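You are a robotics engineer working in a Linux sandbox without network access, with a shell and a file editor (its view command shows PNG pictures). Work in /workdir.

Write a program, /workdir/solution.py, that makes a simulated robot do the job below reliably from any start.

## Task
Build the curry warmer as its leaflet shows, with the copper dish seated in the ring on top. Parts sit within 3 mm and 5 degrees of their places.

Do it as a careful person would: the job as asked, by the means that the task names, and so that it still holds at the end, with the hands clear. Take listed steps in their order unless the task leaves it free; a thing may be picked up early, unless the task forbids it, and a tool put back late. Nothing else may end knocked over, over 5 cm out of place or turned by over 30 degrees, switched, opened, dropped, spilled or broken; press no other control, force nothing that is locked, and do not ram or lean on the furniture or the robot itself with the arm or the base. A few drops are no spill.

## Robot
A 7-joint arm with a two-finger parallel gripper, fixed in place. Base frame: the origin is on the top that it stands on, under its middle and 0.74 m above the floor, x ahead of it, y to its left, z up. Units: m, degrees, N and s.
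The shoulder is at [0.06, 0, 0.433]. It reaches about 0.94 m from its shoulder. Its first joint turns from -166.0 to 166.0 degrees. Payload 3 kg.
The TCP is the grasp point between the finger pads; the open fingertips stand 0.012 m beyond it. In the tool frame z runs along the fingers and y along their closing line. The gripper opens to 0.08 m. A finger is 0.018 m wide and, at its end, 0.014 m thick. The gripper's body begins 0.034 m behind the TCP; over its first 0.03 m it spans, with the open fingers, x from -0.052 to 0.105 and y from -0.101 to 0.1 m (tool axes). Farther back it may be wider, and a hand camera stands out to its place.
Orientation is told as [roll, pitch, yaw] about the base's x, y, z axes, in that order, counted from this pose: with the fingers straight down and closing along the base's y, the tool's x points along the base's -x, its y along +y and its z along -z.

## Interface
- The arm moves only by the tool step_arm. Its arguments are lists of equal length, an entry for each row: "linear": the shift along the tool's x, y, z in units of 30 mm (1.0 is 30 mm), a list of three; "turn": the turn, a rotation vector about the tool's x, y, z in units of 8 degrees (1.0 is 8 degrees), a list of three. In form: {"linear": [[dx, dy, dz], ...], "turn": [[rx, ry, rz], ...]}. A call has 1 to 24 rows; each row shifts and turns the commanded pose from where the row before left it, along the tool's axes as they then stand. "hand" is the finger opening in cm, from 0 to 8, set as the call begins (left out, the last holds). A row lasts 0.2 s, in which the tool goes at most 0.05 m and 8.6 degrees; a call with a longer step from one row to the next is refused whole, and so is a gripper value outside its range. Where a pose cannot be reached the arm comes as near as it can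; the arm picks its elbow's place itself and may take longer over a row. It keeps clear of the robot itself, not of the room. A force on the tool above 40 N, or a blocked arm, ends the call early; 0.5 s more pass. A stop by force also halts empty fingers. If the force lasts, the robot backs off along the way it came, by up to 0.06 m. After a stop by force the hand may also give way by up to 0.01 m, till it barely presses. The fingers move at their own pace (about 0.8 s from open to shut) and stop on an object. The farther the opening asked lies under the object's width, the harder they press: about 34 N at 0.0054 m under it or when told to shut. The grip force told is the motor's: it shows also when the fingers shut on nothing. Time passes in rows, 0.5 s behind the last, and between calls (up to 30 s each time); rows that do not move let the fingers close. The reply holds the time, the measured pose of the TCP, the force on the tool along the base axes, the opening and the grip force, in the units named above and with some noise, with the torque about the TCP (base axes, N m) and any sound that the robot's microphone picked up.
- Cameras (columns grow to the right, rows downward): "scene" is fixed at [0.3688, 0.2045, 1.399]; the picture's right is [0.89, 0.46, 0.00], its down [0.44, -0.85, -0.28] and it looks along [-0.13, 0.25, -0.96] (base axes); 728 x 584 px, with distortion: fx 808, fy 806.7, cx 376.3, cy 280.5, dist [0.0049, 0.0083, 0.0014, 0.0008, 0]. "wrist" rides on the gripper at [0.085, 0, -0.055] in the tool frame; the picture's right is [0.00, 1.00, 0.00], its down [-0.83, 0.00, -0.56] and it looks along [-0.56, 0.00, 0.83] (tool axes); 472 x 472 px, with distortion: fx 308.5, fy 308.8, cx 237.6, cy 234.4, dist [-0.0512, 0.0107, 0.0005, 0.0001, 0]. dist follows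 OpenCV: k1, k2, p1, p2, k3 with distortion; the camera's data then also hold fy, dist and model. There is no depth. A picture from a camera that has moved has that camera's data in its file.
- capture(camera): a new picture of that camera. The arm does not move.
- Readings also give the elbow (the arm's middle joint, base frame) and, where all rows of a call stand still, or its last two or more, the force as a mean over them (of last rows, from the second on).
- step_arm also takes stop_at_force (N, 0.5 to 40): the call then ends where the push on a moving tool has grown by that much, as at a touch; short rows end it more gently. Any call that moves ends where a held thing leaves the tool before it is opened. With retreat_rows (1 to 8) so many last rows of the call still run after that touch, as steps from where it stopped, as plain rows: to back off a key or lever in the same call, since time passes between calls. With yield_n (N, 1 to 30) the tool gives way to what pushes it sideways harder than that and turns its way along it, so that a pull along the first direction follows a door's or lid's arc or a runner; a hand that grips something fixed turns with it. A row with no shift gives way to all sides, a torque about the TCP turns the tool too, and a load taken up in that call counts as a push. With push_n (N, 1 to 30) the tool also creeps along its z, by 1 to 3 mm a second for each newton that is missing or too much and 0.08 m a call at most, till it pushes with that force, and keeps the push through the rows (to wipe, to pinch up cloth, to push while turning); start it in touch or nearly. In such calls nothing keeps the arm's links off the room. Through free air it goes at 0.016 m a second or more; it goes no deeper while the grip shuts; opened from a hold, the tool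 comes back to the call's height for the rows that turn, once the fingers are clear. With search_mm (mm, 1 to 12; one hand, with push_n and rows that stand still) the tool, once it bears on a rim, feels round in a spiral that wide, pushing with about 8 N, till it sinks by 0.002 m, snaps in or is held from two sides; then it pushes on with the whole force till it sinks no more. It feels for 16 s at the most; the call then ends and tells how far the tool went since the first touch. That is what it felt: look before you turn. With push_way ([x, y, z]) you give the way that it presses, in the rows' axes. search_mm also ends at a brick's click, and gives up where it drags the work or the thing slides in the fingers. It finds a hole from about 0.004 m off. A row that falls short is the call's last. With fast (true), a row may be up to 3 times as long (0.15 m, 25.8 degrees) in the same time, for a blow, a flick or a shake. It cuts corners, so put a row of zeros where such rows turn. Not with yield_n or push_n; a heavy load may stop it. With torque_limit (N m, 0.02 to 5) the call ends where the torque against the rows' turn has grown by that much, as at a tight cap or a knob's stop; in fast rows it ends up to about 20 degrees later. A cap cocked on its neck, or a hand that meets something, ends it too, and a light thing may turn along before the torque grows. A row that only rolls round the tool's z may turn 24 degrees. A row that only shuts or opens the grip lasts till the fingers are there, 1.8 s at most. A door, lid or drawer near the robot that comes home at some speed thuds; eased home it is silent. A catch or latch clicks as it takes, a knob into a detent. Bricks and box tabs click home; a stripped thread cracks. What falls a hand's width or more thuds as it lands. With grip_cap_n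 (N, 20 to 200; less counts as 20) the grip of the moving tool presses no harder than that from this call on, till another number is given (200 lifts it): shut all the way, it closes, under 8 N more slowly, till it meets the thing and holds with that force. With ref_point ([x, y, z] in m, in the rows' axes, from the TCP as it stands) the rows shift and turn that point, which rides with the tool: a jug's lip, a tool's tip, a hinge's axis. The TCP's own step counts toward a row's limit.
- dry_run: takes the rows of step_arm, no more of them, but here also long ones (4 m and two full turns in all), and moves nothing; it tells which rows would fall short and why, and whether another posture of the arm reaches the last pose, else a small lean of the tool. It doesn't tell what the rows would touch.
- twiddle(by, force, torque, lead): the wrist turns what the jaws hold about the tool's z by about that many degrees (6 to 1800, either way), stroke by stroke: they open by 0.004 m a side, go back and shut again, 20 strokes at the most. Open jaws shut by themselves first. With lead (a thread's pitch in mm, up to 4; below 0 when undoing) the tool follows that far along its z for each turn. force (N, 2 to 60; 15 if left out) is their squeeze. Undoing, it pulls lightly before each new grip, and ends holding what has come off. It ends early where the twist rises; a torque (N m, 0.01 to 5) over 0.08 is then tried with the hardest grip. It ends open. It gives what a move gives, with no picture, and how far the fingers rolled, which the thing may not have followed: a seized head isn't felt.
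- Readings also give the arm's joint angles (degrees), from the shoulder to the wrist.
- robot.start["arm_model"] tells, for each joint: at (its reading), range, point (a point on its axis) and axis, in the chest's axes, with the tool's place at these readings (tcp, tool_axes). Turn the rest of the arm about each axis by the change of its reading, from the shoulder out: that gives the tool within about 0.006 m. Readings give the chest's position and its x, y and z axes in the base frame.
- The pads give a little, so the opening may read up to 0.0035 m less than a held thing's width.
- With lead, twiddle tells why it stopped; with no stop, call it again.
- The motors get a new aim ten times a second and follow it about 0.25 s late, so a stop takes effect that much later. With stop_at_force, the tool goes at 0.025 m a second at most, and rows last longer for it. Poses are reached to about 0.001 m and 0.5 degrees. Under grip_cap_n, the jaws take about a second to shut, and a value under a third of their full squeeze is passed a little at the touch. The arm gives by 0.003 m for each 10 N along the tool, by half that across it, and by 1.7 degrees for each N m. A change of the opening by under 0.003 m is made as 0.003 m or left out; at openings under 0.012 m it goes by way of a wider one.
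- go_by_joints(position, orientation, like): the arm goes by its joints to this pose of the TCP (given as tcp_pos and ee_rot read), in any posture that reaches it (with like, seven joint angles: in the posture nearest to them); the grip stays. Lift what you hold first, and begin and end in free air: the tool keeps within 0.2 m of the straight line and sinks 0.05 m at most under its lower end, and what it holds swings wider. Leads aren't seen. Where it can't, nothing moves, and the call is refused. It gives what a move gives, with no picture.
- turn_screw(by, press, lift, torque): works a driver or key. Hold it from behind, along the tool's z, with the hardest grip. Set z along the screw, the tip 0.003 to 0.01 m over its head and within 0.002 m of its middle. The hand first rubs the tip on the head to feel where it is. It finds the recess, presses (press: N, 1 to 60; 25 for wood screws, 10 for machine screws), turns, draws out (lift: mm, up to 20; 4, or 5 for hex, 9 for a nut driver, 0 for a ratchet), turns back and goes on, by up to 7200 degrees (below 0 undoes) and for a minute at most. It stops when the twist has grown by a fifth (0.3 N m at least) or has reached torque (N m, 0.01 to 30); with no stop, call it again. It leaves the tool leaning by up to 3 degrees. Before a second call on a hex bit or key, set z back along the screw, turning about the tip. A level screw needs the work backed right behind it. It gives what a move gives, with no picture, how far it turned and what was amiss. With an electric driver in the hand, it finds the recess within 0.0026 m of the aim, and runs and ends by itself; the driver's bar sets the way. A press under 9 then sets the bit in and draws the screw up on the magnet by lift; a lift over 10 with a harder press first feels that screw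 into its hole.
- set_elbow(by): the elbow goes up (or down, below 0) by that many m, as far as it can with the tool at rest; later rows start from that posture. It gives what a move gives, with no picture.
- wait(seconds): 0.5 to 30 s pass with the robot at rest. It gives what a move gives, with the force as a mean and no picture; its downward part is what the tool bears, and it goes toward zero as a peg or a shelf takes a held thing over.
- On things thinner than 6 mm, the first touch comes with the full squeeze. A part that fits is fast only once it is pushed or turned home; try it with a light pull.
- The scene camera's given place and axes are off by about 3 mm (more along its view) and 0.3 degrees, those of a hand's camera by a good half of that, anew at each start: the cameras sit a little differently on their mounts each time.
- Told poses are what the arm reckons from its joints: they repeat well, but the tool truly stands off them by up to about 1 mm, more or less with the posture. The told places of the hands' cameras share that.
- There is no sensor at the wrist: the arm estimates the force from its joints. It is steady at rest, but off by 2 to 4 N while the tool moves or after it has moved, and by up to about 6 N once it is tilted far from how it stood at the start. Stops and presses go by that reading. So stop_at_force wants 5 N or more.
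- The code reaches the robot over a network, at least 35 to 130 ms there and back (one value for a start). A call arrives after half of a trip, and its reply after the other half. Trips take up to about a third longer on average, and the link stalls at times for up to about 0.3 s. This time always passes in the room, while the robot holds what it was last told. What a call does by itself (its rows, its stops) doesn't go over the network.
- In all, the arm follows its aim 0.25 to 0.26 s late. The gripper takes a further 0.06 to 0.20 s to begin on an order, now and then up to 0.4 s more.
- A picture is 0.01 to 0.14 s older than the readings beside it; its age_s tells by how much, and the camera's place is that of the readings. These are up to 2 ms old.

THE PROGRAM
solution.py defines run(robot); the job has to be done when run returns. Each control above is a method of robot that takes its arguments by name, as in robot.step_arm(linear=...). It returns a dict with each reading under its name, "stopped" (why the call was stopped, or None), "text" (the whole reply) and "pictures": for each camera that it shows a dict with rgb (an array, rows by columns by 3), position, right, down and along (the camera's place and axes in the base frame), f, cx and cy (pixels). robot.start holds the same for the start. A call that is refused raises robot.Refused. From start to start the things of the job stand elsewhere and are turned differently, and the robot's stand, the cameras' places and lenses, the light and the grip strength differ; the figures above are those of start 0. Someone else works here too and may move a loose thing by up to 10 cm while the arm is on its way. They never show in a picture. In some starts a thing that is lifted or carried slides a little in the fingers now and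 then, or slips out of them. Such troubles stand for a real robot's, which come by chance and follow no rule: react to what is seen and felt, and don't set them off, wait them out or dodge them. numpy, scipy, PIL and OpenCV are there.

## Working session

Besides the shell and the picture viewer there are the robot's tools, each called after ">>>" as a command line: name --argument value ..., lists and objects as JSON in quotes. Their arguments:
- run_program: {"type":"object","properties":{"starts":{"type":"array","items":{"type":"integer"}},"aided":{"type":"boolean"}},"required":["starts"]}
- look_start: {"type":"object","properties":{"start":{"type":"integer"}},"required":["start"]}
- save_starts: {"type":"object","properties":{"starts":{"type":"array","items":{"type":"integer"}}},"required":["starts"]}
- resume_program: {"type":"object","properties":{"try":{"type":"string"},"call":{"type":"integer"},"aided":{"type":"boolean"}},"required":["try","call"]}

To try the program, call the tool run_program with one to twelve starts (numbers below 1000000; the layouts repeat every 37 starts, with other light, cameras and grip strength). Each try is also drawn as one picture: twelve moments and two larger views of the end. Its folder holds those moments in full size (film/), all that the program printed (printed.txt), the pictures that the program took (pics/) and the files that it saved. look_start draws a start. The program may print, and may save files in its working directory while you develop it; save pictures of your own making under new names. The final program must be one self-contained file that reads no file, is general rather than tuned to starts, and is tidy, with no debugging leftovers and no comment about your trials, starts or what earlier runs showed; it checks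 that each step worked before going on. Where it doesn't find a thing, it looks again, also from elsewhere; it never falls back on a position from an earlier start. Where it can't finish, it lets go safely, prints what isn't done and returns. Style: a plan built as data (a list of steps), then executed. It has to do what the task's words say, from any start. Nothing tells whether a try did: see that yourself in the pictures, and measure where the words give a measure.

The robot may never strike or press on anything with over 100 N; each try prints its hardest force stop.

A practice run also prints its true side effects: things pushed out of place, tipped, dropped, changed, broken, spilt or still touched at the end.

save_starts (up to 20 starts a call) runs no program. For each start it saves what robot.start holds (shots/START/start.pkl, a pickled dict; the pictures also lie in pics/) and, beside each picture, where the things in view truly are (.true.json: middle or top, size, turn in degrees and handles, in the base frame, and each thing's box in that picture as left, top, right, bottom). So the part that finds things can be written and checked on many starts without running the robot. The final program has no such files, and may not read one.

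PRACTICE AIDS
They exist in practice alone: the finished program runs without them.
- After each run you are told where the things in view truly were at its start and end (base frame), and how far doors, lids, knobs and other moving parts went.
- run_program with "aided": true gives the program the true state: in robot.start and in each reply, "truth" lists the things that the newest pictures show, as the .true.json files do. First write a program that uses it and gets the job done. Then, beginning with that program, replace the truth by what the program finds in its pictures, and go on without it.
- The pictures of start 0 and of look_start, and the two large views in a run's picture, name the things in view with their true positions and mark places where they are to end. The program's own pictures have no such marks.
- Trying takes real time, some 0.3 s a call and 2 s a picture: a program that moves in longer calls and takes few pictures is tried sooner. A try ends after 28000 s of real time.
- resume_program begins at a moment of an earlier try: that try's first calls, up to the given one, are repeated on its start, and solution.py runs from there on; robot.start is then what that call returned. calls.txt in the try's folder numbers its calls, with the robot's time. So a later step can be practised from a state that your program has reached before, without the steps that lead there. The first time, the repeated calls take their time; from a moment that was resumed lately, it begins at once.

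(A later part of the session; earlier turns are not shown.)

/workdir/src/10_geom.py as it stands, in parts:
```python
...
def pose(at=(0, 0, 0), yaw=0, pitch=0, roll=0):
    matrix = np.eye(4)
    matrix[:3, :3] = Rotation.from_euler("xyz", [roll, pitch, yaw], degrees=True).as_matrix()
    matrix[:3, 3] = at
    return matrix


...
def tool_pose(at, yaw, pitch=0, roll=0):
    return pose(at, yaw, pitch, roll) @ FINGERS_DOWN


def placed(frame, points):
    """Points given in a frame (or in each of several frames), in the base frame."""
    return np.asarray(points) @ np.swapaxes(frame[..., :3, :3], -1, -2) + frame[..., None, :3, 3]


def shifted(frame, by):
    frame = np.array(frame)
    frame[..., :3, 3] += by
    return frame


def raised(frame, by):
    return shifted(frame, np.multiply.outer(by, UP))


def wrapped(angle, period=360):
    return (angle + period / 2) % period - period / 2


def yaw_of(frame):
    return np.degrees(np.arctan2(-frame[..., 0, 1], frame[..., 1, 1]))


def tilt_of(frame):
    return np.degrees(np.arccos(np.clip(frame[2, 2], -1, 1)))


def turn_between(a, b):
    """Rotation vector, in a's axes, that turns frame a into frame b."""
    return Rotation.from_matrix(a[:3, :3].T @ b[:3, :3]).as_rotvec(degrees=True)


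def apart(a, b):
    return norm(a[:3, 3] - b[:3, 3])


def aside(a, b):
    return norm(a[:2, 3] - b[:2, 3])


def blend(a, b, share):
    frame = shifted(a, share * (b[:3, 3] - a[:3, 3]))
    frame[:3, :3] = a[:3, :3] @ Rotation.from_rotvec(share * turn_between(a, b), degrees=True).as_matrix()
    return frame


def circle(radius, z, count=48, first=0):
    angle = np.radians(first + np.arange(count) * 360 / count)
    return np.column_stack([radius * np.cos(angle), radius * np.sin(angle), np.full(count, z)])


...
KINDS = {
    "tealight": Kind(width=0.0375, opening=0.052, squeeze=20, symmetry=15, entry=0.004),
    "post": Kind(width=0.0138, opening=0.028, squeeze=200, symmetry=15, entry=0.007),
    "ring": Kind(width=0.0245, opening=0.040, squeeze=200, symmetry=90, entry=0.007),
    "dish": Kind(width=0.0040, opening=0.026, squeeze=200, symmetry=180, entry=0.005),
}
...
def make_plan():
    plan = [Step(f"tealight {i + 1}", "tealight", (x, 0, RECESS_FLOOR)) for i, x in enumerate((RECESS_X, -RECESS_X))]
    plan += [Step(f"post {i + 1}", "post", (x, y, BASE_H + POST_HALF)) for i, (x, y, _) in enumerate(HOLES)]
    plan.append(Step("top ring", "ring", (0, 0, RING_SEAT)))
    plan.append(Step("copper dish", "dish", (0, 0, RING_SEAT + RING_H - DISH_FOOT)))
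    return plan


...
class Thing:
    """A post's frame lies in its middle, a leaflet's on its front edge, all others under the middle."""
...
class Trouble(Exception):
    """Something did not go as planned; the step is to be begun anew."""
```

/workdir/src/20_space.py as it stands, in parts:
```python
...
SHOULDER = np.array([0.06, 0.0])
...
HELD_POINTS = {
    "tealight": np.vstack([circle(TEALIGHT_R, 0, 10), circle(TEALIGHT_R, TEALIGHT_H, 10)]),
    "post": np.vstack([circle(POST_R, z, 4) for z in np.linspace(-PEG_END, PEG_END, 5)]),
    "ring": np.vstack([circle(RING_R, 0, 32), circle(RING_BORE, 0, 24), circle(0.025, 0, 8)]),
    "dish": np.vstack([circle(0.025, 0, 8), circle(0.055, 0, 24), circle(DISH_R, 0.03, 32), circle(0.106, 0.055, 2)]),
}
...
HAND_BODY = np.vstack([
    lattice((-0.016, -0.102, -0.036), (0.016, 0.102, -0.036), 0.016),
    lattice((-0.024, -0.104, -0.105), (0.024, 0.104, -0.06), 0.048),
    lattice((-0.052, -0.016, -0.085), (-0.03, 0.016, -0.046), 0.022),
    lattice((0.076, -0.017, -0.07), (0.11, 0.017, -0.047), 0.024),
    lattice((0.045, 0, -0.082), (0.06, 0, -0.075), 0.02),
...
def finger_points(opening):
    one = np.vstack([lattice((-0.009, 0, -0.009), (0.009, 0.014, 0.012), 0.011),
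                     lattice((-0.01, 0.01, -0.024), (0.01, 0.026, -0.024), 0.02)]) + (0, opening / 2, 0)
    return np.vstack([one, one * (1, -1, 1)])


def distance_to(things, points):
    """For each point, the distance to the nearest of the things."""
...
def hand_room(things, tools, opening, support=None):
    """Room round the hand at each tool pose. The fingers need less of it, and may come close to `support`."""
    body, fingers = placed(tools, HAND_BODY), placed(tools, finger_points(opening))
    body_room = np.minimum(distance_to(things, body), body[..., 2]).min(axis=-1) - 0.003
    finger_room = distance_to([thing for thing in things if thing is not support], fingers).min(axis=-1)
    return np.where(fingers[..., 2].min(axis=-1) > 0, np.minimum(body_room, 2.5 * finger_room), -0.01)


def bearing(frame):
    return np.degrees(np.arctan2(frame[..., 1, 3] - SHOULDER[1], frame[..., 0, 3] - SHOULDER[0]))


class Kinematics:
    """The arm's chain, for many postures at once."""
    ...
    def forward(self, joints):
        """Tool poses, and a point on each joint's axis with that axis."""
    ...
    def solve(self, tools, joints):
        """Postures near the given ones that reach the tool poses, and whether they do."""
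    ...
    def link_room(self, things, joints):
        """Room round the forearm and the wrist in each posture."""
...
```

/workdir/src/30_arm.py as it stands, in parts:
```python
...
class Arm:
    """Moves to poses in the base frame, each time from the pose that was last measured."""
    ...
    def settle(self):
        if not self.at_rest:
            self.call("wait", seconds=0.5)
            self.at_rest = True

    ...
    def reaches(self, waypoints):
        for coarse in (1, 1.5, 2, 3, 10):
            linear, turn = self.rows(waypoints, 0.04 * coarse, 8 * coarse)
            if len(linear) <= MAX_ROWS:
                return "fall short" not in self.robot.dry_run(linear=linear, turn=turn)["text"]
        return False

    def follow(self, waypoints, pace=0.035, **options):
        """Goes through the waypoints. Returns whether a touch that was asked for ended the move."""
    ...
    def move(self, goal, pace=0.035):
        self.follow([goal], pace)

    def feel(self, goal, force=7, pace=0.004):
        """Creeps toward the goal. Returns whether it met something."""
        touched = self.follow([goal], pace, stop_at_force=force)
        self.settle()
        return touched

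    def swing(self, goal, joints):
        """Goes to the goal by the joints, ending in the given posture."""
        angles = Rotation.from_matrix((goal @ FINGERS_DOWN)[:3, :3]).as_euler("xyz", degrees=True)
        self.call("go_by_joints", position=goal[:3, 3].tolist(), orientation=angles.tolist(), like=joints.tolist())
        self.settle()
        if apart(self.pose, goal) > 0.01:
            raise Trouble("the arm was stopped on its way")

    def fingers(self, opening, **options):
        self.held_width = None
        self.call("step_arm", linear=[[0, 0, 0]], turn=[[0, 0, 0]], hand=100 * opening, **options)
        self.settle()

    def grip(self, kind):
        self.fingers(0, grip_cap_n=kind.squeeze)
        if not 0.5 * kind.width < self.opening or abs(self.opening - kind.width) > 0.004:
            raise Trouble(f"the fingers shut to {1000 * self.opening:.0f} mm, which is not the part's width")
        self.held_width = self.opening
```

```bash
cd /workdir/src; cat > 35_mover.py <<'E'
# ---------------------------------------------------------------- choosing poses and ways

OVER_ALL = 0.105     # higher than any loose thing
CARRY_HEIGHT = 0.05  # of a carried part's underside, where nothing tall stands


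def crowding(room):
    return np.where(room > 0.001, 3 * np.clip(1 - room / 0.022, 0, 1) ** 2, np.inf)


def overhead(tools, least=0.05):
    """The tool poses lifted till the whole hand is over all loose things."""
    lowest = np.minimum(placed(tools, HAND_BODY)[..., 2].min(axis=-1), tools[..., 2, 3] - 0.015)
    return raised(tools, np.maximum(OVER_ALL - lowest, least))


class Mover:
    """Picks tool poses and ways that suit the arm and keep it clear of the things."""

    def __init__(self, arm, things):
        self.arm, self.things = arm, things
        self.kinematics = Kinematics(arm.robot.start)

    def others(self, part):
        return [thing for thing in self.things if thing is not part]

    def rate(self, tools, opening, part=None, support=None, tops=None):
        """Cost of each tool pose with the straight way from its top pose, and the postures at the top."""
        things = self.others(part)
        tops = overhead(tools) if tops is None else tops
        top_joints, top_strain = self.kinematics.postures(tops)
        joints, reached = self.kinematics.solve(tools, top_joints)
        way = np.stack([tools + share * (tops - tools) for share in (0, 0.25, 0.6, 1)])
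        room = np.min([hand_room(things, way, opening, support).min(axis=0),
                       self.kinematics.link_room(things, joints), self.kinematics.link_room(things, top_joints)], axis=0)
        strain = np.where(reached, np.maximum(top_strain, self.kinematics.strain(joints)), np.inf)
        return strain + crowding(room), top_joints

    def effort(self, joints):
        return np.abs(joints - self.arm.joints).max(axis=1) / 180

    def swing_is_clear(self, start, end):
        joints = np.linspace(start, end, 20)
        tools = self.kinematics.forward(joints)[0]
        room = np.minimum(hand_room(self.things, tools, self.arm.opening), self.kinematics.link_room(self.things, joints))
        lowest = placed(tools, np.vstack([HAND_BODY, finger_points(0.08)]))[..., 2].min(axis=1)
        stray = norm(tools[:, :3, 3] - np.linspace(tools[0, :3, 3], tools[-1, :3, 3], 20), axis=1)
        return (room.min() > min(0.02, room[0] - 0.002, room[-1] - 0.002) and stray.max() < 0.17
                and lowest.min() > min(OVER_ALL, lowest[0], lowest[-1]) - 0.012
                and tools[:, 2, 3].min() > tools[[0, -1], 2, 3].min() - 0.04)

    def travel(self, goal, joints):
        """Takes the empty hand to the goal, over the top where the direct way is not clear."""
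        here = self.arm.pose
        toward = (bearing(here) + bearing(goal)) / 2
        crest = pose((*SHOULDER, 0), toward) @ tool_pose((0.42, 0, 0.32), -(self.arm.joints[6] + joints[6]) / 2)
        stops = np.array([raised(here, 0.08), crest, raised(goal, 0.08), goal])
        seeds = np.array([self.arm.joints, self.kinematics.postures(crest[None])[0][0], joints, joints])
        postures, reached = self.kinematics.solve(stops, seeds)
        for route in ([3], [0, 3], [2, 3], [0, 2, 3], [1, 3], [0, 1, 3], [1, 2, 3], [0, 1, 2, 3]):
            chain = [self.arm.joints, *postures[route]]
            if reached[route].all() and all(map(self.swing_is_clear, chain, chain[1:])):
                for stop in route:
                    self.arm.swing(stops[stop], postures[stop])
                return
        raise Trouble("there is no clear way for the hand")

    def view(self, point, distance, unlike=(), pitches=(0, 17, 34)):
        """Aims the wrist camera at the point, from another side than the given pictures do."""
        tools = np.array([tool_pose(point, yaw, pitch) for yaw in range(0, 360, 20) for pitch in pitches])
        sights = tools[:, :3, :3] @ CAMERA_ALONG
        tools = overhead(shifted(tools, -distance * sights - tools[:, :3, :3] @ CAMERA_AT), 0)
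        cost, joints = self.rate(tools, 0.08, tops=tools)
        cost += 0.5 * self.effort(joints)
        tall = [thing for thing in self.things if thing.kind in ("robot", "leaflet", "dish", "post")
                and norm(thing.pose[:2, 3] - point[:2]) > 0.02]
        rays = point - np.linspace(0.02, distance, 16)[:, None, None] * sights
        cost += 1.5 * (distance_to(tall, rays).min(axis=0) < 0.012)
        for picture in unlike:
            cost += 3 * np.clip((sights @ picture.axes[2] - 0.8) / 0.2, 0, 1)
        for i in ranked(cost, 6):
            try:
                return self.travel(tools[i], joints[i])
            except Trouble:
                continue
        raise Trouble("there is no place to look from")

    def arc(self, start, goal, spin):
        """Tool poses from start to goal that sweep round the robot while the hand turns by `spin`."""
        reach = [norm(frame[:2, 3] - SHOULDER) for frame in (start, goal)]
        unspun = pose(yaw=-spin) @ goal
        count = int(max(aside(start, goal) / 0.04, abs(spin) / 15, norm(turn_between(start, unspun)) / 15)) + 3
        tools = []
        for share in np.linspace(0, 1, min(count, 16)):
            tool = pose(yaw=share * spin) @ blend(start, unspun, share)
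            toward = np.interp(share, (0, 1), (bearing(start), bearing(goal)))
            tool[:2, 3] = SHOULDER + circle(np.interp(share, (0, 1), reach), 0, 1, toward)[0, :2]
            tools.append(tool)
        return np.array(tools)

    def carrying_way(self, part, grip, goal, joints):
        """A way to over the goal that keeps the part low, but clear of all things; None if there is none."""
        start, things = self.arm.pose, self.others(part)
        expected = bearing(goal) - bearing(start) - joints[6] + self.arm.joints[6]
        tools = self.arc(start, goal, expected + wrapped(yaw_of(goal) - yaw_of(start) - expected))
        load = placed(inv(grip), HELD_POINTS[part.kind])
        tools = raised(tools, CARRY_HEIGHT - placed(tools, load)[..., 2].min(axis=1))
        for _ in range(20):
            room = np.minimum(hand_room(things, tools, self.arm.opening),
                              distance_to(things, placed(tools, load)).min(axis=1))
            low = (room < 0.018) | (placed(tools, HAND_BODY)[..., 2].min(axis=1) < CARRY_HEIGHT)
            if not low.any():
                tools[:, 2, 3] = ndimage.maximum_filter1d(tools[:, 2, 3], 3)
                return list(tools)
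            tools = raised(tools, 0.01 * low)
        return None

    def carry(self, part, grip, goals, support, gap):
        """Brings the held part to `gap` over the best of the goals (tool poses) and returns that one."""
        cost, joints = self.rate(goals, KINDS[part.kind].opening, part, support)
        cost += 0.4 * self.effort(joints)
        for i in ranked(cost, 10):
            way = self.carrying_way(part, grip, goals[i], joints[i])
            if way and self.arm.reaches([*way, goals[i]]):
                self.arm.follow(way, 0.025)
                return goals[i]
        raise Trouble("there is no way to carry the part")


def ranked(cost, most):
    return [i for i in np.argsort(cost)[:most] if np.isfinite(cost[i])]


CAMERA_AT, CAMERA_ALONG = np.array([0.085, 0, -0.055]), np.array([-0.563, 0, 0.826])


E
cat > ../dev/hooks.py <<'E'


# ======== development hooks (not part of the final program)
import pickle as _pk, time as _time, traceback as _tb
_LOG=open('log.txt','w')
def dbg(*a):
    print(*[np.round(x,4) if isinstance(x,(np.ndarray,float)) else x for x in a],file=_LOG,flush=True)
class _Spy:
    STD={'stopped','text','time_s','tcp_pos','ee_rot','contact_force','ft_torque','opening','grasp_force','joint angles','elbow',"joints allow a turn about the tool's z of",'chest position','chest axes','truth','pictures','mean force','stops so far'}
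    def __init__(s,r):
        s.r=r; s.start=r.start; s.Refused=r.Refused; s.last=r.start; s.n=0; s.shots=[]; s.truth=r.start.get('truth')
        for c,p in r.start['pictures'].items(): s.keep(c,p,r.start)
    def keep(s,c,p,o):
        tag='/'.join(f.name for f in _tb.extract_stack() if f.filename.endswith('solution.py') and f.name not in ('run','_run','f','keep','shoot','build','do'))
        q=dict(p); q['rgb']=cv2.imencode('.png',p['rgb'])[1]
        s.shots.append(dict(cam=c,pic=q,truth=o.get('truth'),tag=tag,call=s.n,state={k:s.last[k] for k in ('tcp_pos','ee_rot','opening','joint angles')}))
        dbg('  #%d PIC %d'%(s.n,len(s.shots)-1),c,tag)
    def __getattr__(s,name):
        def f(**k):
            s.n+=1
            try: o=getattr(s.r,name)(**k)
            except s.Refused as e: dbg('  #%d'%s.n,name,'REFUSED',e); raise
            if name=='capture': s.truth=o.get('truth'); s.keep(k['camera'],o['pictures'][k['camera']],o)
            elif name=='dry_run': dbg('  #%d dry'%s.n,o['text'][:150])
            else:
                s.last=o
                dbg('  #%d'%s.n,name,len(k.get('linear',[])) or '',{a:b for a,b in k.items() if a in ('hand','stop_at_force','push_n','search_mm')} or '',o['tcp_pos'],o['ee_rot'],'F',o['contact_force'],o['opening'],o['grasp_force'],[round(j) for j in o['joint angles']],o['time_s'],(o['stopped'] or '')[:90],{a:str(b)[:110] for a,b in o.items() if a not in s.STD and not a.startswith('stopped')} or '')
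            return o
        return f
_run=run
def run(robot):
    spy=_Spy(robot); t=_time.time()
    try: _run(spy)
    finally:
        dbg('real time',_time.time()-t,'cpu',_time.process_time())
        for c in ('wrist','scene'): spy.capture(camera=c)
        _pk.dump(spy.shots,open('shots.pkl','wb'))
E
cat > ../dev/aided.py <<'E'
NAMES={'warmer base':'base','brass post':'post','red tealight':'tealight','top ring':'ring','copper curry dish':'dish','post holder':'holder','ring rest':'rest','curry warmer leaflet':'leaflet'}
def true_things(tr):
    return [Thing(NAMES[t['name']],pose([*t['centre'][:2],t['centre'][2] if t['name']=='brass post' else t['foot_top_z'][0]],t['yaw'],t['tilt'])@pose((0,-.0965 if 'leaf' in t['name'] else 0,0))) for t in tr if t['name'] in NAMES]
def grips(kind):
    if kind=='tealight': return [(tool_pose((0,0,.0175 if p==0 else .0205),y,p),p/60) for y in range(0,360,15) for p in (0,20,40)]
    if kind=='post': return [(tool_pose((0,0,.0165),y,p),abs(p)/60) for y in range(0,360,15) for p in (0,15,30,45)]
    if kind=='ring': return [(pose(yaw=a)@tool_pose((0,.064,.004),y,p),p/40) for a in (0,180) for y in (0,180) for p in (0,15,30)]
    return [(pose(yaw=a+b)@tool_pose((0,.0718,.042),0,0,-14)@pose(yaw=y),abs(b)/200) for a in (0,180) for b in range(-50,51,25) for y in (0,180)]
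def run(robot):
    arm=Arm(robot); things=[Thing('robot',pose())]; mv=Mover(arm,things)
    def see(cam):
        arm.settle(); new=true_things(robot.capture(camera=cam)['truth'])
        for k in set(t.kind for t in new):
            old=[t for t in things if t.kind==k]; nw=[t for t in new if t.kind==k]; cap={'post':4,'tealight':2}.get(k,1); n_old=len(old)
            while nw:
                if old:
                    o,n=min(product(old,nw),key=lambda x:apart(x[0].pose,x[1].pose))
                    if apart(o.pose,n.pose)<.02 or n_old>=cap:
                        if apart(o.pose,n.pose)>.004 or abs(tilt_of(o.pose)-tilt_of(n.pose))>3: dbg('MOVED',k,o.pose[:3,3],n.pose[:3,3],float(tilt_of(n.pose)))
                        o.pose=n.pose; old.remove(o); nw.remove(n); continue
                things.append(nw.pop()); n_old+=1
    def of(k): return [t for t in things if t.kind==k]
    see('scene'); base=of('base')[0]
    mid=np.mean([bearing(t.pose) for t in things if t.kind in KINDS])
    for d in (-25,0,25):
        g=pose((*SHOULDER,0),mid+d)@tool_pose((.45,0,.36),0,22); mv.travel(g,mv.kinematics.postures(g[None])[0][0]); see('wrist'); see('scene')
    class P: pass
    seen=[]
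    for i in range(3):
        mv.view(base.pose[:3,3],.2,seen); see('wrist'); p=P(); p.axes=[0,0,arm.pose[:3,:3]@CAMERA_ALONG]; seen.append(p)
    done=[]
    for step in make_plan():
      K=KINDS[step.kind]
      for attempt in range(2):
        dbg('STEP',step.name)
        try:
            c=[t for t in of(step.kind) if t not in done and tilt_of(t.pose)<10]
            if not c: print(step.name,'none'); break
            part=max(c,key=lambda t:norm(t.pose[:2,3]-SHOULDER))
            G,pref=map(np.array,zip(*grips(step.kind)))
            cost,J=mv.rate(part.pose@G,K.opening,part)
            seats=lambda:np.array([base.pose@pose(step.seat,y) for y in range(0,360,K.symmetry)])
            best=ranked(cost+pref,12); tot=[cost[i]+pref[i]+mv.rate(seats()@G[i],K.opening,part,base)[0].min() for i in best]
            dbg('costs',cost[best],np.array(tot))
            for j in ranked(tot,5):
                i=best[j]
                try: mv.travel(overhead(part.pose@G[i]),J[i])
                except Trouble as e: dbg('no travel',e); continue
                if arm.reaches([part.pose@G[i]]): break
            else: raise Trouble('no grasp')
            goal=part.pose@G[i]; was=part.pose
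            arm.fingers(.08); see('wrist'); arm.fingers(K.opening)
            if apart(was,part.pose)>.01: raise Trouble('moved')
            arm.move(raised(goal,.04)); see('wrist')
            if apart(was,part.pose)>.01: raise Trouble('moved late')
            if arm.feel(goal,10): raise Trouble('touch')
            arm.grip(K); see('wrist'); grip=inv(part.pose)@arm.pose
            arm.move(raised(arm.pose,.025),.005); part.pose=arm.pose@inv(grip); see('wrist')
            goal=mv.carry(part,grip,seats()@grip,base,0); part.pose=arm.pose@inv(grip); seat=inv(base.pose)@goal@inv(grip); see('wrist')
            arm.move(raised(base.pose@seat@grip,K.entry+.014),.02); arm.settle(); part.pose=arm.pose@inv(grip); see('wrist'); see('scene')
            goal=shifted(arm.pose,(base.pose@seat)[:3,3]-part.pose[:3,3]); dbg('in hand',(inv(arm.pose@inv(grip))@part.pose)[:3,3],float(tilt_of(part.pose)))
            arm.move(raised(goal,K.entry+.005),.01); arm.feel(raised(goal,-.008),6,.002); dbg('depth',arm.pose[2,3]-goal[2,3]); part.pose=base.pose@seat; see('wrist')
            arm.fingers(K.opening); arm.move(overhead(arm.pose),.02); arm.fingers(.08); see('wrist'); see('scene'); done.append(part); break
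        except Trouble as e:
            print(step.name,e); dbg('TROUBLE',e); arm.settle(); see('wrist'); see('scene')
            arm.fingers(K.opening); arm.move(overhead(arm.pose,.02)); see('wrist'); see('scene')
    seen=[]
    for i in range(2):
        mv.view(base.pose[:3,3]+[0,0,.08],.25,seen,(-20,0)); see('wrist'); p=P(); p.axes=[0,0,arm.pose[:3,:3]@CAMERA_ALONG]; seen.append(p)
E
cat 10_geom.py 20_space.py 30_arm.py 35_mover.py ../dev/aided.py ../dev/hooks.py > ../solution.py
```

```text
(no output)
```

>>> run_program --starts '[1,2]' --aided true

```text
start 1: the program ran to its end; ended at 413 s after 407 calls; force stops 0; side effects: none; picture: runs/009_start1/film.png
truly, at the start (base frame, m): warmer base middle [0.304, 0.431, 0.009], turned -133.0 degrees; brass post middle [-0.022, 0.266, 0.047], turned 13.0 degrees; brass post middle [0.021, 0.276, 0.047], turned 13.0 degrees; brass post middle [0.064, 0.286, 0.047], turned 13.0 degrees; brass post middle [0.107, 0.296, 0.047], turned 13.0 degrees; red tealight middle [0.07, 0.561, 0.008], turned 145.0 degrees; red tealight middle [0.183, 0.526, 0.008], turned -76.0 degrees; top ring middle [-0.083, 0.423, 0.018], turned 11.0 degrees; copper curry dish middle [0.235, 0.722, 0.032], turned 152.0 degrees; post holder middle [0.043, 0.281, 0.009], turned 13.0 degrees; ring rest middle [-0.083, 0.423, 0.007], turned 11.0 degrees; mill drawer middle [-0.086, 0.14, 0.018], turned 45.0 degrees; bridge bar middle [-0.201, 0.209, 0.018], turned 45.0 degrees; red crank middle [-0.238, 0.25, 0.025], turned 45.0 degrees; mill parts rest middle [-0.24, 0.248, 0.007], turned 45.0 degrees
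truly, at the end (base frame, m): warmer base middle [0.304, 0.431, 0.009], turned -133.0 degrees; brass post middle [0.307, 0.367, 0.047], turned 17.0 degrees; top ring middle [0.304, 0.431, 0.08], turned 47.0 degrees; copper curry dish middle [0.305, 0.432, 0.11], turned 47.0 degrees; post holder middle [0.042, 0.281, 0.009], turned 13.0 degrees
tealight 1 the part has left the fingers
copper dish the part has left the fingers

start 2: the program ran to its end; ended at 326 s after 322 calls; force stops 0; side effects: none; picture: runs/009_start2/film.png
truly, at the start (base frame, m): warmer base middle [0.174, -0.45, 0.009], turned 82.0 degrees; brass post middle [0.026, -0.206, 0.047], turned -89.0 degrees; brass post middle [0.027, -0.25, 0.047], turned -89.0 degrees; brass post middle [0.028, -0.294, 0.047], turned -89.0 degrees; brass post middle [0.028, -0.338, 0.047], turned -89.0 degrees; red tealight middle [0.093, -0.206, 0.008], turned -102.0 degrees; red tealight middle [0.31, -0.457, 0.008], turned -164.0 degrees; top ring middle [0.358, -0.268, 0.018], turned -88.0 degrees; copper curry dish middle [0.182, -0.675, 0.032], turned 158.0 degrees; ring rest middle [0.358, -0.268, 0.007], turned -88.0 degrees; curry warmer leaflet middle [0.565, -0.449, 0.133], turned -91.0 degrees; post holder middle [0.027, -0.272, 0.009], turned -89.0 degrees
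truly, at the end (base frame, m): warmer base middle [0.174, -0.45, 0.009], turned 82.0 degrees; brass post middle [0.213, -0.501, 0.047], turned -53.0 degrees; brass post middle [0.123, -0.488, 0.047], turned -83.0 degrees; red tealight middle [0.093, -0.206, 0.008], turned -102.0 degrees; top ring middle [0.174, -0.45, 0.08], turned -98.0 degrees; copper curry dish middle [0.174, -0.451, 0.11], turned -98.0 degrees; post holder middle [0.028, -0.272, 0.009], turned -89.0 degrees; ring rest middle [0.358, -0.268, 0.007], turned -88.0 degrees; curry warmer leaflet middle [0.565, -0.449, 0.133], turned -91.0 degrees
tealight 2 no grasp
tealight 2 no grasp
```

```bash
cd /workdir; for r in 009_start1 009_start2; do grep -v "^  #" runs/$r/log.txt | grep -v "^costs\|^ " | tr '\n' ';' | sed 's/STEP/\n/g'; echo; done; grep -B4 -A3 TROUBLE runs/009_start1/log.txt | cut -c1-260;  grep -A12 "STEP tealight 2" runs/009_start2/log.txt | cut -c1-260 | head -14
```

```text
 tealight 1;TROUBLE the part has left the fingers;MOVED tealight [0.07  0.562 0.025] [0.07  0.562 0.   ] 0.0;
 tealight 1;in hand [-0.0007  0.0005  0.0004] 0.0;depth -0.0002;
 tealight 2;in hand [ 0.0004 -0.0004 -0.0008] 0.0;depth -0.0017;
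 post 1;in hand [-0.0008  0.0004 -0.0002] 0.0;depth -0.0007;
 post 2;in hand [-0.0001  0.0001  0.0001] 1.0;depth -0.0003;
 post 3;in hand [-0.0001  0.0008  0.0002] 0.0;depth -0.0001;
 post 4;in hand [-0.0004  0.0005  0.0005] 0.0;depth -0.0002;
 top ring;in hand [-0.0003 -0.0003 -0.0007] 0.0;depth -0.0016;
 copper dish;TROUBLE the part has left the fingers;MOVED dish [0.235 0.721 0.022] [0.263 0.68  0.   ] 0.0;
 copper dish;in hand [ 0.0002  0.0005 -0.0013] 0.0;depth -0.0038;real time 374.7165 cpu 7.2733;

 tealight 1;in hand [0.0001 0.0003 0.0002] 0.0;depth -0.0007;
 tealight 2;TROUBLE no grasp;
 tealight 2;TROUBLE no grasp;
 post 1;in hand [0.0002 0.0008 0.0004] 0.0;depth 0.0049;MOVED post [ 0.1355 -0.3989  0.0475] [ 0.136 -0.399  0.052] 0.0;MOVED post [ 0.136 -0.399  0.052] [ 0.136 -0.399  0.047] 0.0;
 post 2;in hand [-0.0004  0.0002 -0.0002] 0.0;depth 0.0046;MOVED post [ 0.1229 -0.4885  0.0475] [ 0.123 -0.489  0.052] 0.0;MOVED post [ 0.123 -0.489  0.052] [ 0.123 -0.488  0.047] 0.0;
 post 3;in hand [0.0006 0.0002 0.0002] 0.0;depth -0.0004;
 post 4;in hand [ 0.0008 -0.0003 -0.0006] 0.0;depth -0.0011;
 top ring;in hand [ 0.0002 -0.0003  0.0005] 0.0;depth -0.0005;
 copper dish;in hand [ 0.0001  0.0007 -0.0014] 0.0;depth -0.0037;real time 294.2676 cpu 6.0409;
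  #42 PIC 15 wrist see
  #43 dry every row is in reach
  #44 step_arm 18  [0.0889, 0.5544, 0.068] [0.2, -0.2, 51.1] F [-0.7, -0.3, 0.8] 0.0223 0.1 [88, 42, 0, 121, 1, 18, 35] 50.0 stopped in row 4: the held thing left the tool; the commanded pose is now the measured one 
  #45 wait   [0.0888, 0.5544, 0.0679] [0.2, -0.1, 51.1] F [-0.5, -0.5, 0.4] 0.0006 0.0 [88, 42, 0, 121, 1, 18, 35] 51.1  
TROUBLE the part has left the fingers
  #46 wait   [0.0888, 0.5545, 0.0679] [0.2, -0.1, 51.1] F [-0.4, -0.4, 0.4] 0.0006 0.0 [88, 42, 0, 121, 1, 18, 35] 52.2  
  #47 PIC 16 wrist see
MOVED tealight [0.07  0.562 0.025] [0.07  0.562 0.   ] 0.0
--
  #348 wait   [0.2011, 0.6574, 0.0668] [-14.2, 0.1, 152.0] F [-0.6, -1.7, -4.4] 0.0029 37.3 [80, 52, -3, 102, -10, 12, -64] 358.4  
  #349 PIC 93 wrist see
  #350 dry every row is in reach
  #351 step_arm 20  [0.2198, 0.6133, 0.1003] [-14.1, 0.1, 124.8] F [1.4, -0.3, 0.2] 0.0 28.4 [91, 45, -14, 112, 0, 14, -43] 360.6 stopped in row 7: the held thing left the tool; the commanded pose is now the measured one 
TROUBLE the part has left the fingers
  #352 wait   [0.2198, 0.6133, 0.1003] [-14.1, 0.1, 124.8] F [2.0, -0.5, 0.4] 0.0 29.1 [91, 45, -14, 112, 0, 14, -43] 361.7  
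  #353 PIC 94 wrist see
MOVED dish [0.235 0.721 0.022] [0.263 0.68  0.   ] 0.0
STEP tealight 2
costs [] []
TROUBLE no grasp
  #63 PIC 22 wrist see
  #64 PIC 23 scene see
  #65 step_arm 1 {'hand': 5.2} [0.178, -0.4227, 0.1196] [0.1, 0.1, 37.1] F [0.2, 1.3, -0.6] 0.0519 0.1 [-79, 24, 3, 146, -7, 10, -106] 66.3  
  #66 wait   [0.178, -0.4227, 0.1196] [0.1, 0.1, 37.1] F [0.2, 1.3, -0.7] 0.0519 0.0 [-79, 24, 3, 146, -7, 10, -106] 67.4  
  #67 step_arm 1  [0.1777, -0.4228, 0.1393] [0.1, 0.1, 37.0] F [1.0, 0.1, -1.2] 0.0519 0.1 [-80, 20, 4, 147, -7, 13, -106] 68.3  
  #68 wait   [0.1779, -0.4233, 0.1397] [0.1, 0.1, 37.1] F [0.8, 0.1, -1.5] 0.0519 0.1 [-80, 20, 4, 147, -7, 13, -106] 69.4  
  #69 PIC 24 wrist see
  #70 PIC 25 scene see
STEP tealight 2
costs [] []
TROUBLE no grasp
```

>>> run_program --starts '[4,5,8,10,14,19,21,36]' --aided true

```text
start 4: the program ran to its end; ended at 389 s after 372 calls; force stops 0; side effects: none; picture: runs/010_start4/film.png
truly, at the start (base frame, m): warmer base middle [0.202, 0.513, 0.009], turned 14.0 degrees; brass post middle [0.033, 0.265, 0.047], turned 42.0 degrees; brass post middle [0.066, 0.294, 0.047], turned 42.0 degrees; brass post middle [0.099, 0.323, 0.047], turned 42.0 degrees; brass post middle [0.132, 0.353, 0.047], turned 42.0 degrees; red tealight middle [-0.026, 0.364, 0.008], turned 164.0 degrees; red tealight middle [-0.008, 0.573, 0.008], turned -174.0 degrees; top ring middle [-0.117, 0.462, 0.018], turned 49.0 degrees; copper curry dish middle [0.327, 0.752, 0.032], turned -33.0 degrees; ring rest middle [-0.117, 0.462, 0.007], turned 49.0 degrees; post holder middle [0.082, 0.309, 0.009], turned 42.0 degrees; mill drawer middle [-0.121, 0.176, 0.018], turned 45.0 degrees; curry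 warmer leaflet middle [-0.105, 0.775, 0.133], turned 47.0 degrees
truly, at the end (base frame, m): warmer base middle [0.202, 0.513, 0.009], turned 14.0 degrees; brass post middle [0.234, 0.568, 0.047], turned 59.0 degrees; top ring middle [0.202, 0.513, 0.08], turned 14.0 degrees; copper curry dish middle [0.202, 0.514, 0.11], turned 14.0 degrees; post holder middle [0.082, 0.309, 0.009], turned 42.0 degrees; ring rest middle [-0.117, 0.462, 0.007], turned 49.0 degrees
top ring the part has left the fingers

start 5: the program ran to its end; ended at 393 s after 412 calls; force stops 1, the hardest at 54 N; side effects: none; picture: runs/010_start5/film.png
truly, at the start (base frame, m): warmer base middle [0.405, 0.455, 0.009], turned 137.0 degrees; brass post middle [0.208, 0.246, 0.047], turned 73.0 degrees; brass post middle [0.221, 0.289, 0.047], turned 73.0 degrees; brass post middle [0.234, 0.331, 0.047], turned 73.0 degrees; brass post middle [0.247, 0.373, 0.047], turned 73.0 degrees; red tealight middle [0.115, 0.691, 0.008], turned 126.0 degrees; red tealight middle [0.169, 0.495, 0.008], turned 63.0 degrees; top ring middle [-0.036, 0.45, 0.018], turned 18.0 degrees; copper curry dish middle [0.307, 0.744, 0.032], turned -43.0 degrees; ring rest middle [-0.036, 0.45, 0.007], turned 18.0 degrees; bridge bar middle [-0.166, 0.244, 0.018], turned 45.0 degrees; red crank middle [-0.203, 0.285, 0.025], turned 45.0 degrees; mill parts rest middle [-0.205, 0.283, 0.007], turned 45.0 degrees; post holder middle [0.228, 0.31, 0.009], turned 73.0 degrees; mill drawer middle [-0.051, 0.176, 0.018], turned 45.0 degrees; curry warmer leaflet middle [-0.013, 0.786, 0.133], turned 45.0 degrees
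truly, at the end (base frame, m): warmer base middle [0.405, 0.455, 0.009], turned 137.0 degrees; brass post middle [0.47, 0.457, 0.047], turned 92.0 degrees; top ring middle [0.405, 0.456, 0.08], turned -43.0 degrees; copper curry dish middle [0.405, 0.456, 0.11], turned -43.0 degrees; post holder middle [0.228, 0.31, 0.009], turned 73.0 degrees
tealight 2 stopped in row 7: the force on the tool passed its limit at 54 N (the readings are from after the stop); the commanded pose is now the measured one
copper dish the part has left the fingers

start 8: the program ran to its end; ended at 324 s after 345 calls; force stops 0; side effects: none; picture: runs/010_start8/film.png
truly, at the start (base frame, m): warmer base middle [0.131, 0.561, 0.009], turned 46.0 degrees; brass post middle [-0.041, 0.349, 0.047], turned 22.0 degrees; brass post middle [0.0, 0.366, 0.047], turned 22.0 degrees; brass post middle [0.041, 0.382, 0.047], turned 22.0 degrees; brass post middle [0.082, 0.398, 0.047], turned 22.0 degrees; red tealight middle [0.004, 0.62, 0.008], turned -168.0 degrees; red tealight middle [0.208, 0.285, 0.008], turned 146.0 degrees; top ring middle [-0.075, 0.507, 0.018], turned 47.0 degrees; copper curry dish middle [0.288, 0.729, 0.032], turned 169.0 degrees; post holder middle [0.021, 0.374, 0.009], turned 22.0 degrees; ring rest middle [-0.075, 0.507, 0.007], turned 47.0 degrees
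truly, at the end (base frame, m): warmer base middle [0.131, 0.561, 0.009], turned 46.0 degrees; brass post middle [0.195, 0.562, 0.047], turned 1.0 degrees; brass post middle [0.132, 0.497, 0.047], turned 16.0 degrees; brass post middle [0.13, 0.625, 0.047], turned 61.0 degrees; red tealight middle [0.15, 0.581, 0.021], turned -179.0 degrees; top ring middle [0.132, 0.561, 0.08], turned 46.0 degrees; copper curry dish middle [0.131, 0.561, 0.11], turned -134.0 degrees; curry warmer leaflet middle [-0.09, 0.8, 0.133], turned 46.0 degrees; ring rest middle [-0.075, 0.507, 0.007], turned 47.0 degrees; post holder middle [0.02, 0.372, 0.009], turned 21.0 degrees

start 10: the program ran to its end; ended at 370 s after 384 calls; force stops 1, the hardest at 40 N; side effects: none; picture: runs/010_start10/film.png
truly, at the start (base frame, m): warmer base middle [0.671, 0.122, 0.009], turned 132.0 degrees; brass post middle [0.418, 0.288, 0.047], turned -3.0 degrees; brass post middle [0.462, 0.287, 0.047], turned -3.0 degrees; brass post middle [0.506, 0.285, 0.047], turned -3.0 degrees; brass post middle [0.55, 0.283, 0.047], turned -3.0 degrees; red tealight middle [0.331, 0.175, 0.008], turned -159.0 degrees; red tealight middle [0.65, 0.386, 0.008], turned 123.0 degrees; top ring middle [0.352, 0.43, 0.018], turned -6.0 degrees; copper curry dish middle [0.801, 0.395, 0.032], turned 97.0 degrees
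truly, at the end (base frame, m): warmer base middle [0.671, 0.122, 0.009], turned 132.0 degrees; brass post middle [0.734, 0.119, 0.047], turned -33.0 degrees; top ring middle [0.671, 0.122, 0.08], turned -48.0 degrees; copper curry dish middle [0.671, 0.122, 0.11], turned 133.0 degrees; post holder middle [0.482, 0.287, 0.009], turned -3.0 degrees
tealight 1 stopped in row 7: the force on the tool passed its limit at 40 N (the readings are from after the stop); the commanded pose is now the measured one

start 14: the program ran to its end; ended at 349 s after 345 calls; force stops 0; side effects: none; picture: runs/010_start14/film.png
truly, at the start (base frame, m): warmer base middle [0.549, -0.135, 0.009], turned -51.0 degrees; brass post middle [0.271, 0.013, 0.047], turned -66.0 degrees; brass post middle [0.288, -0.027, 0.047], turned -66.0 degrees; brass post middle [0.306, -0.068, 0.047], turned -66.0 degrees; brass post middle [0.324, -0.108, 0.047], turned -66.0 degrees; red tealight middle [0.419, -0.279, 0.008], turned -92.0 degrees; red tealight middle [0.692, -0.065, 0.008], turned -91.0 degrees; top ring middle [0.393, 0.096, 0.018], turned -42.0 degrees; copper curry dish middle [0.684, -0.309, 0.032], turned -121.0 degrees; nylon washer middle [0.304, 0.339, 0.016], turned -45.0 degrees; red crank middle [0.285, 0.273, 0.025], turned -45.0 degrees; mill parts rest middle [0.283, 0.276, 0.007], turned -45.0 degrees; ring rest middle [0.393, 0.096, 0.007], turned -42.0 degrees; bridge bar middle [0.244, 0.237, 0.018], turned -45.0 degrees; spice mill leaflet middle [0.282, 0.607, 0.133], turned -45.0 degrees
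truly, at the end (base frame, m): warmer base middle [0.549, -0.135, 0.009], turned -51.0 degrees; brass post middle [0.542, -0.199, 0.047], turned -141.0 degrees; top ring middle [0.549, -0.135, 0.08], turned -51.0 degrees; copper curry dish middle [0.549, -0.136, 0.11], turned -50.0 degrees; post holder middle [0.297, -0.047, 0.009], turned -66.0 degrees; ring rest middle [0.393, 0.096, 0.007], turned -42.0 degrees; curry warmer leaflet middle [0.858, 0.003, 0.133], turned -45.0 degrees

start 19: the program ran to its end; ended at 312 s after 329 calls; force stops 0; side effects: none; picture: runs/010_start19/film.png
truly, at the start (base frame, m): warmer base middle [0.483, 0.232, 0.009], turned -7.0 degrees; brass post middle [0.164, 0.174, 0.047], turned 32.0 degrees; brass post middle [0.201, 0.197, 0.047], turned 32.0 degrees; brass post middle [0.238, 0.221, 0.047], turned 32.0 degrees; brass post middle [0.275, 0.244, 0.047], turned 32.0 degrees; red tealight middle [0.535, 0.072, 0.008], turned -2.0 degrees; red tealight middle [0.391, 0.366, 0.008], turned 176.0 degrees; top ring middle [0.217, 0.405, 0.018], turned -1.0 degrees; copper curry dish middle [0.67, 0.261, 0.032], turned -91.0 degrees; post holder middle [0.22, 0.209, 0.009], turned 32.0 degrees
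truly, at the end (base frame, m): warmer base middle [0.483, 0.232, 0.009], turned -7.0 degrees; brass post middle [0.164, 0.174, 0.047], turned 32.0 degrees; brass post middle [0.303, 0.428, 0.007], turned -41.0 degrees; brass post middle [0.559, 0.309, 0.013], turned -139.0 degrees; brass post middle [0.259, 0.125, 0.007], turned 42.0 degrees; top ring middle [0.496, 0.237, 0.032], turned -18.0 degrees; copper curry dish middle [0.498, 0.236, 0.062], turned -19.0 degrees; curry warmer leaflet middle [0.537, 0.576, 0.133], turned 1.0 degrees; post holder middle [0.22, 0.209, 0.009], turned 32.0 degrees; ring rest middle [0.217, 0.405, 0.007], turned -1.0 degrees
post 1 the part has left the fingers
post 3 no grasp
post 3 no grasp
post 4 no grasp
post 4 no grasp

start 21: the program ran to its end; ended at 359 s after 346 calls; force stops 0; side effects: none; picture: runs/010_start21/film.png
truly, at the start (base frame, m): warmer base middle [0.377, -0.069, 0.009], turned -134.0 degrees; brass post middle [0.454, 0.249, 0.047], turned -123.0 degrees; brass post middle [0.43, 0.212, 0.047], turned -123.0 degrees; brass post middle [0.406, 0.175, 0.047], turned -123.0 degrees; brass post middle [0.382, 0.138, 0.047], turned -123.0 degrees; red tealight middle [0.484, 0.141, 0.008], turned -62.0 degrees; red tealight middle [0.312, 0.084, 0.008], turned 147.0 degrees; top ring middle [0.587, -0.006, 0.018], turned -140.0 degrees; copper curry dish middle [0.226, -0.248, 0.032], turned 43.0 degrees; post holder middle [0.418, 0.193, 0.009], turned -123.0 degrees; mill drawer middle [0.616, 0.319, 0.018], turned -135.0 degrees; bridge bar middle [0.732, 0.251, 0.018], turned -135.0 degrees; ring rest middle [0.587, -0.006, 0.007], turned -140.0 degrees; red crank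 middle [0.768, 0.21, 0.025], turned -135.0 degrees; mill parts rest middle [0.771, 0.212, 0.007], turned -135.0 degrees
truly, at the end (base frame, m): warmer base middle [0.377, -0.069, 0.009], turned -134.0 degrees; brass post middle [0.378, -0.133, 0.047], turned 136.0 degrees; brass post middle [0.441, -0.068, 0.047], turned -134.0 degrees; brass post middle [0.376, -0.005, 0.047], turned -149.0 degrees; brass post middle [0.313, -0.07, 0.047], turned -44.0 degrees; red tealight middle [0.358, -0.088, 0.021], turned -13.0 degrees; red tealight middle [0.395, -0.049, 0.021], turned 90.0 degrees; top ring middle [0.377, -0.069, 0.08], turned 136.0 degrees; copper curry dish middle [0.378, -0.07, 0.11], turned 46.0 degrees; ring rest middle [0.587, -0.006, 0.007], turned -140.0 degrees; curry warmer leaflet middle [0.605, -0.271, 0.133], turned -136.0 degrees; post holder middle [0.418, 0.193, 0.009], turned -123.0 degrees; bridge bar middle [0.732, 0.251, 0.018], turned -135.0 degrees

start 36: the program ran to its end; ended at 374 s after 351 calls; force stops 0; side effects: none; picture: runs/010_start36/film.png
truly, at the start (base frame, m): warmer base middle [0.262, 0.207, 0.009], turned -88.0 degrees; brass post middle [0.164, 0.481, 0.047], turned -66.0 degrees; brass post middle [0.182, 0.441, 0.047], turned -66.0 degrees; brass post middle [0.199, 0.401, 0.047], turned -66.0 degrees; brass post middle [0.217, 0.361, 0.047], turned -66.0 degrees; red tealight middle [0.403, 0.171, 0.008], turned -32.0 degrees; red tealight middle [0.423, 0.529, 0.008], turned -78.0 degrees; top ring middle [0.388, 0.402, 0.018], turned -90.0 degrees; copper curry dish middle [0.401, -0.012, 0.032], turned 75.0 degrees; post holder middle [0.191, 0.421, 0.009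], turned -66.0 degrees; ring rest middle [0.388, 0.402, 0.007], turned -90.0 degrees; mill drawer middle [0.21, 0.661, 0.018], turned -90.0 degrees; bridge bar middle [0.34, 0.695, 0.018], turned -90.0 degrees; red crank middle [0.395, 0.691, 0.025], turned -90.0 degrees; mill parts rest middle [0.395, 0.695, 0.007], turned -90.0 degrees
truly, at the end (base frame, m): warmer base middle [0.262, 0.207, 0.009], turned -88.0 degrees; brass post middle [0.306, 0.254, 0.047], turned -73.0 degrees; brass post middle [0.215, 0.251, 0.047], turned -89.0 degrees; red tealight middle [0.261, 0.234, 0.021], turned -19.0 degrees; top ring middle [0.261, 0.207, 0.08], turned -178.0 degrees; copper curry dish middle [0.262, 0.207, 0.11], turned 93.0 degrees; ring rest middle [0.388, 0.402, 0.007], turned -90.0 degrees; post holder middle [0.19, 0.421, 0.009], turned -66.0 degrees; curry warmer leaflet middle [0.623, 0.181, 0.133], turned -89.0 degrees; mill drawer middle [0.21, 0.661, 0.018], turned -90.0 degrees; bridge bar middle [0.34, 0.695, 0.018], turned -90.0 degrees
```

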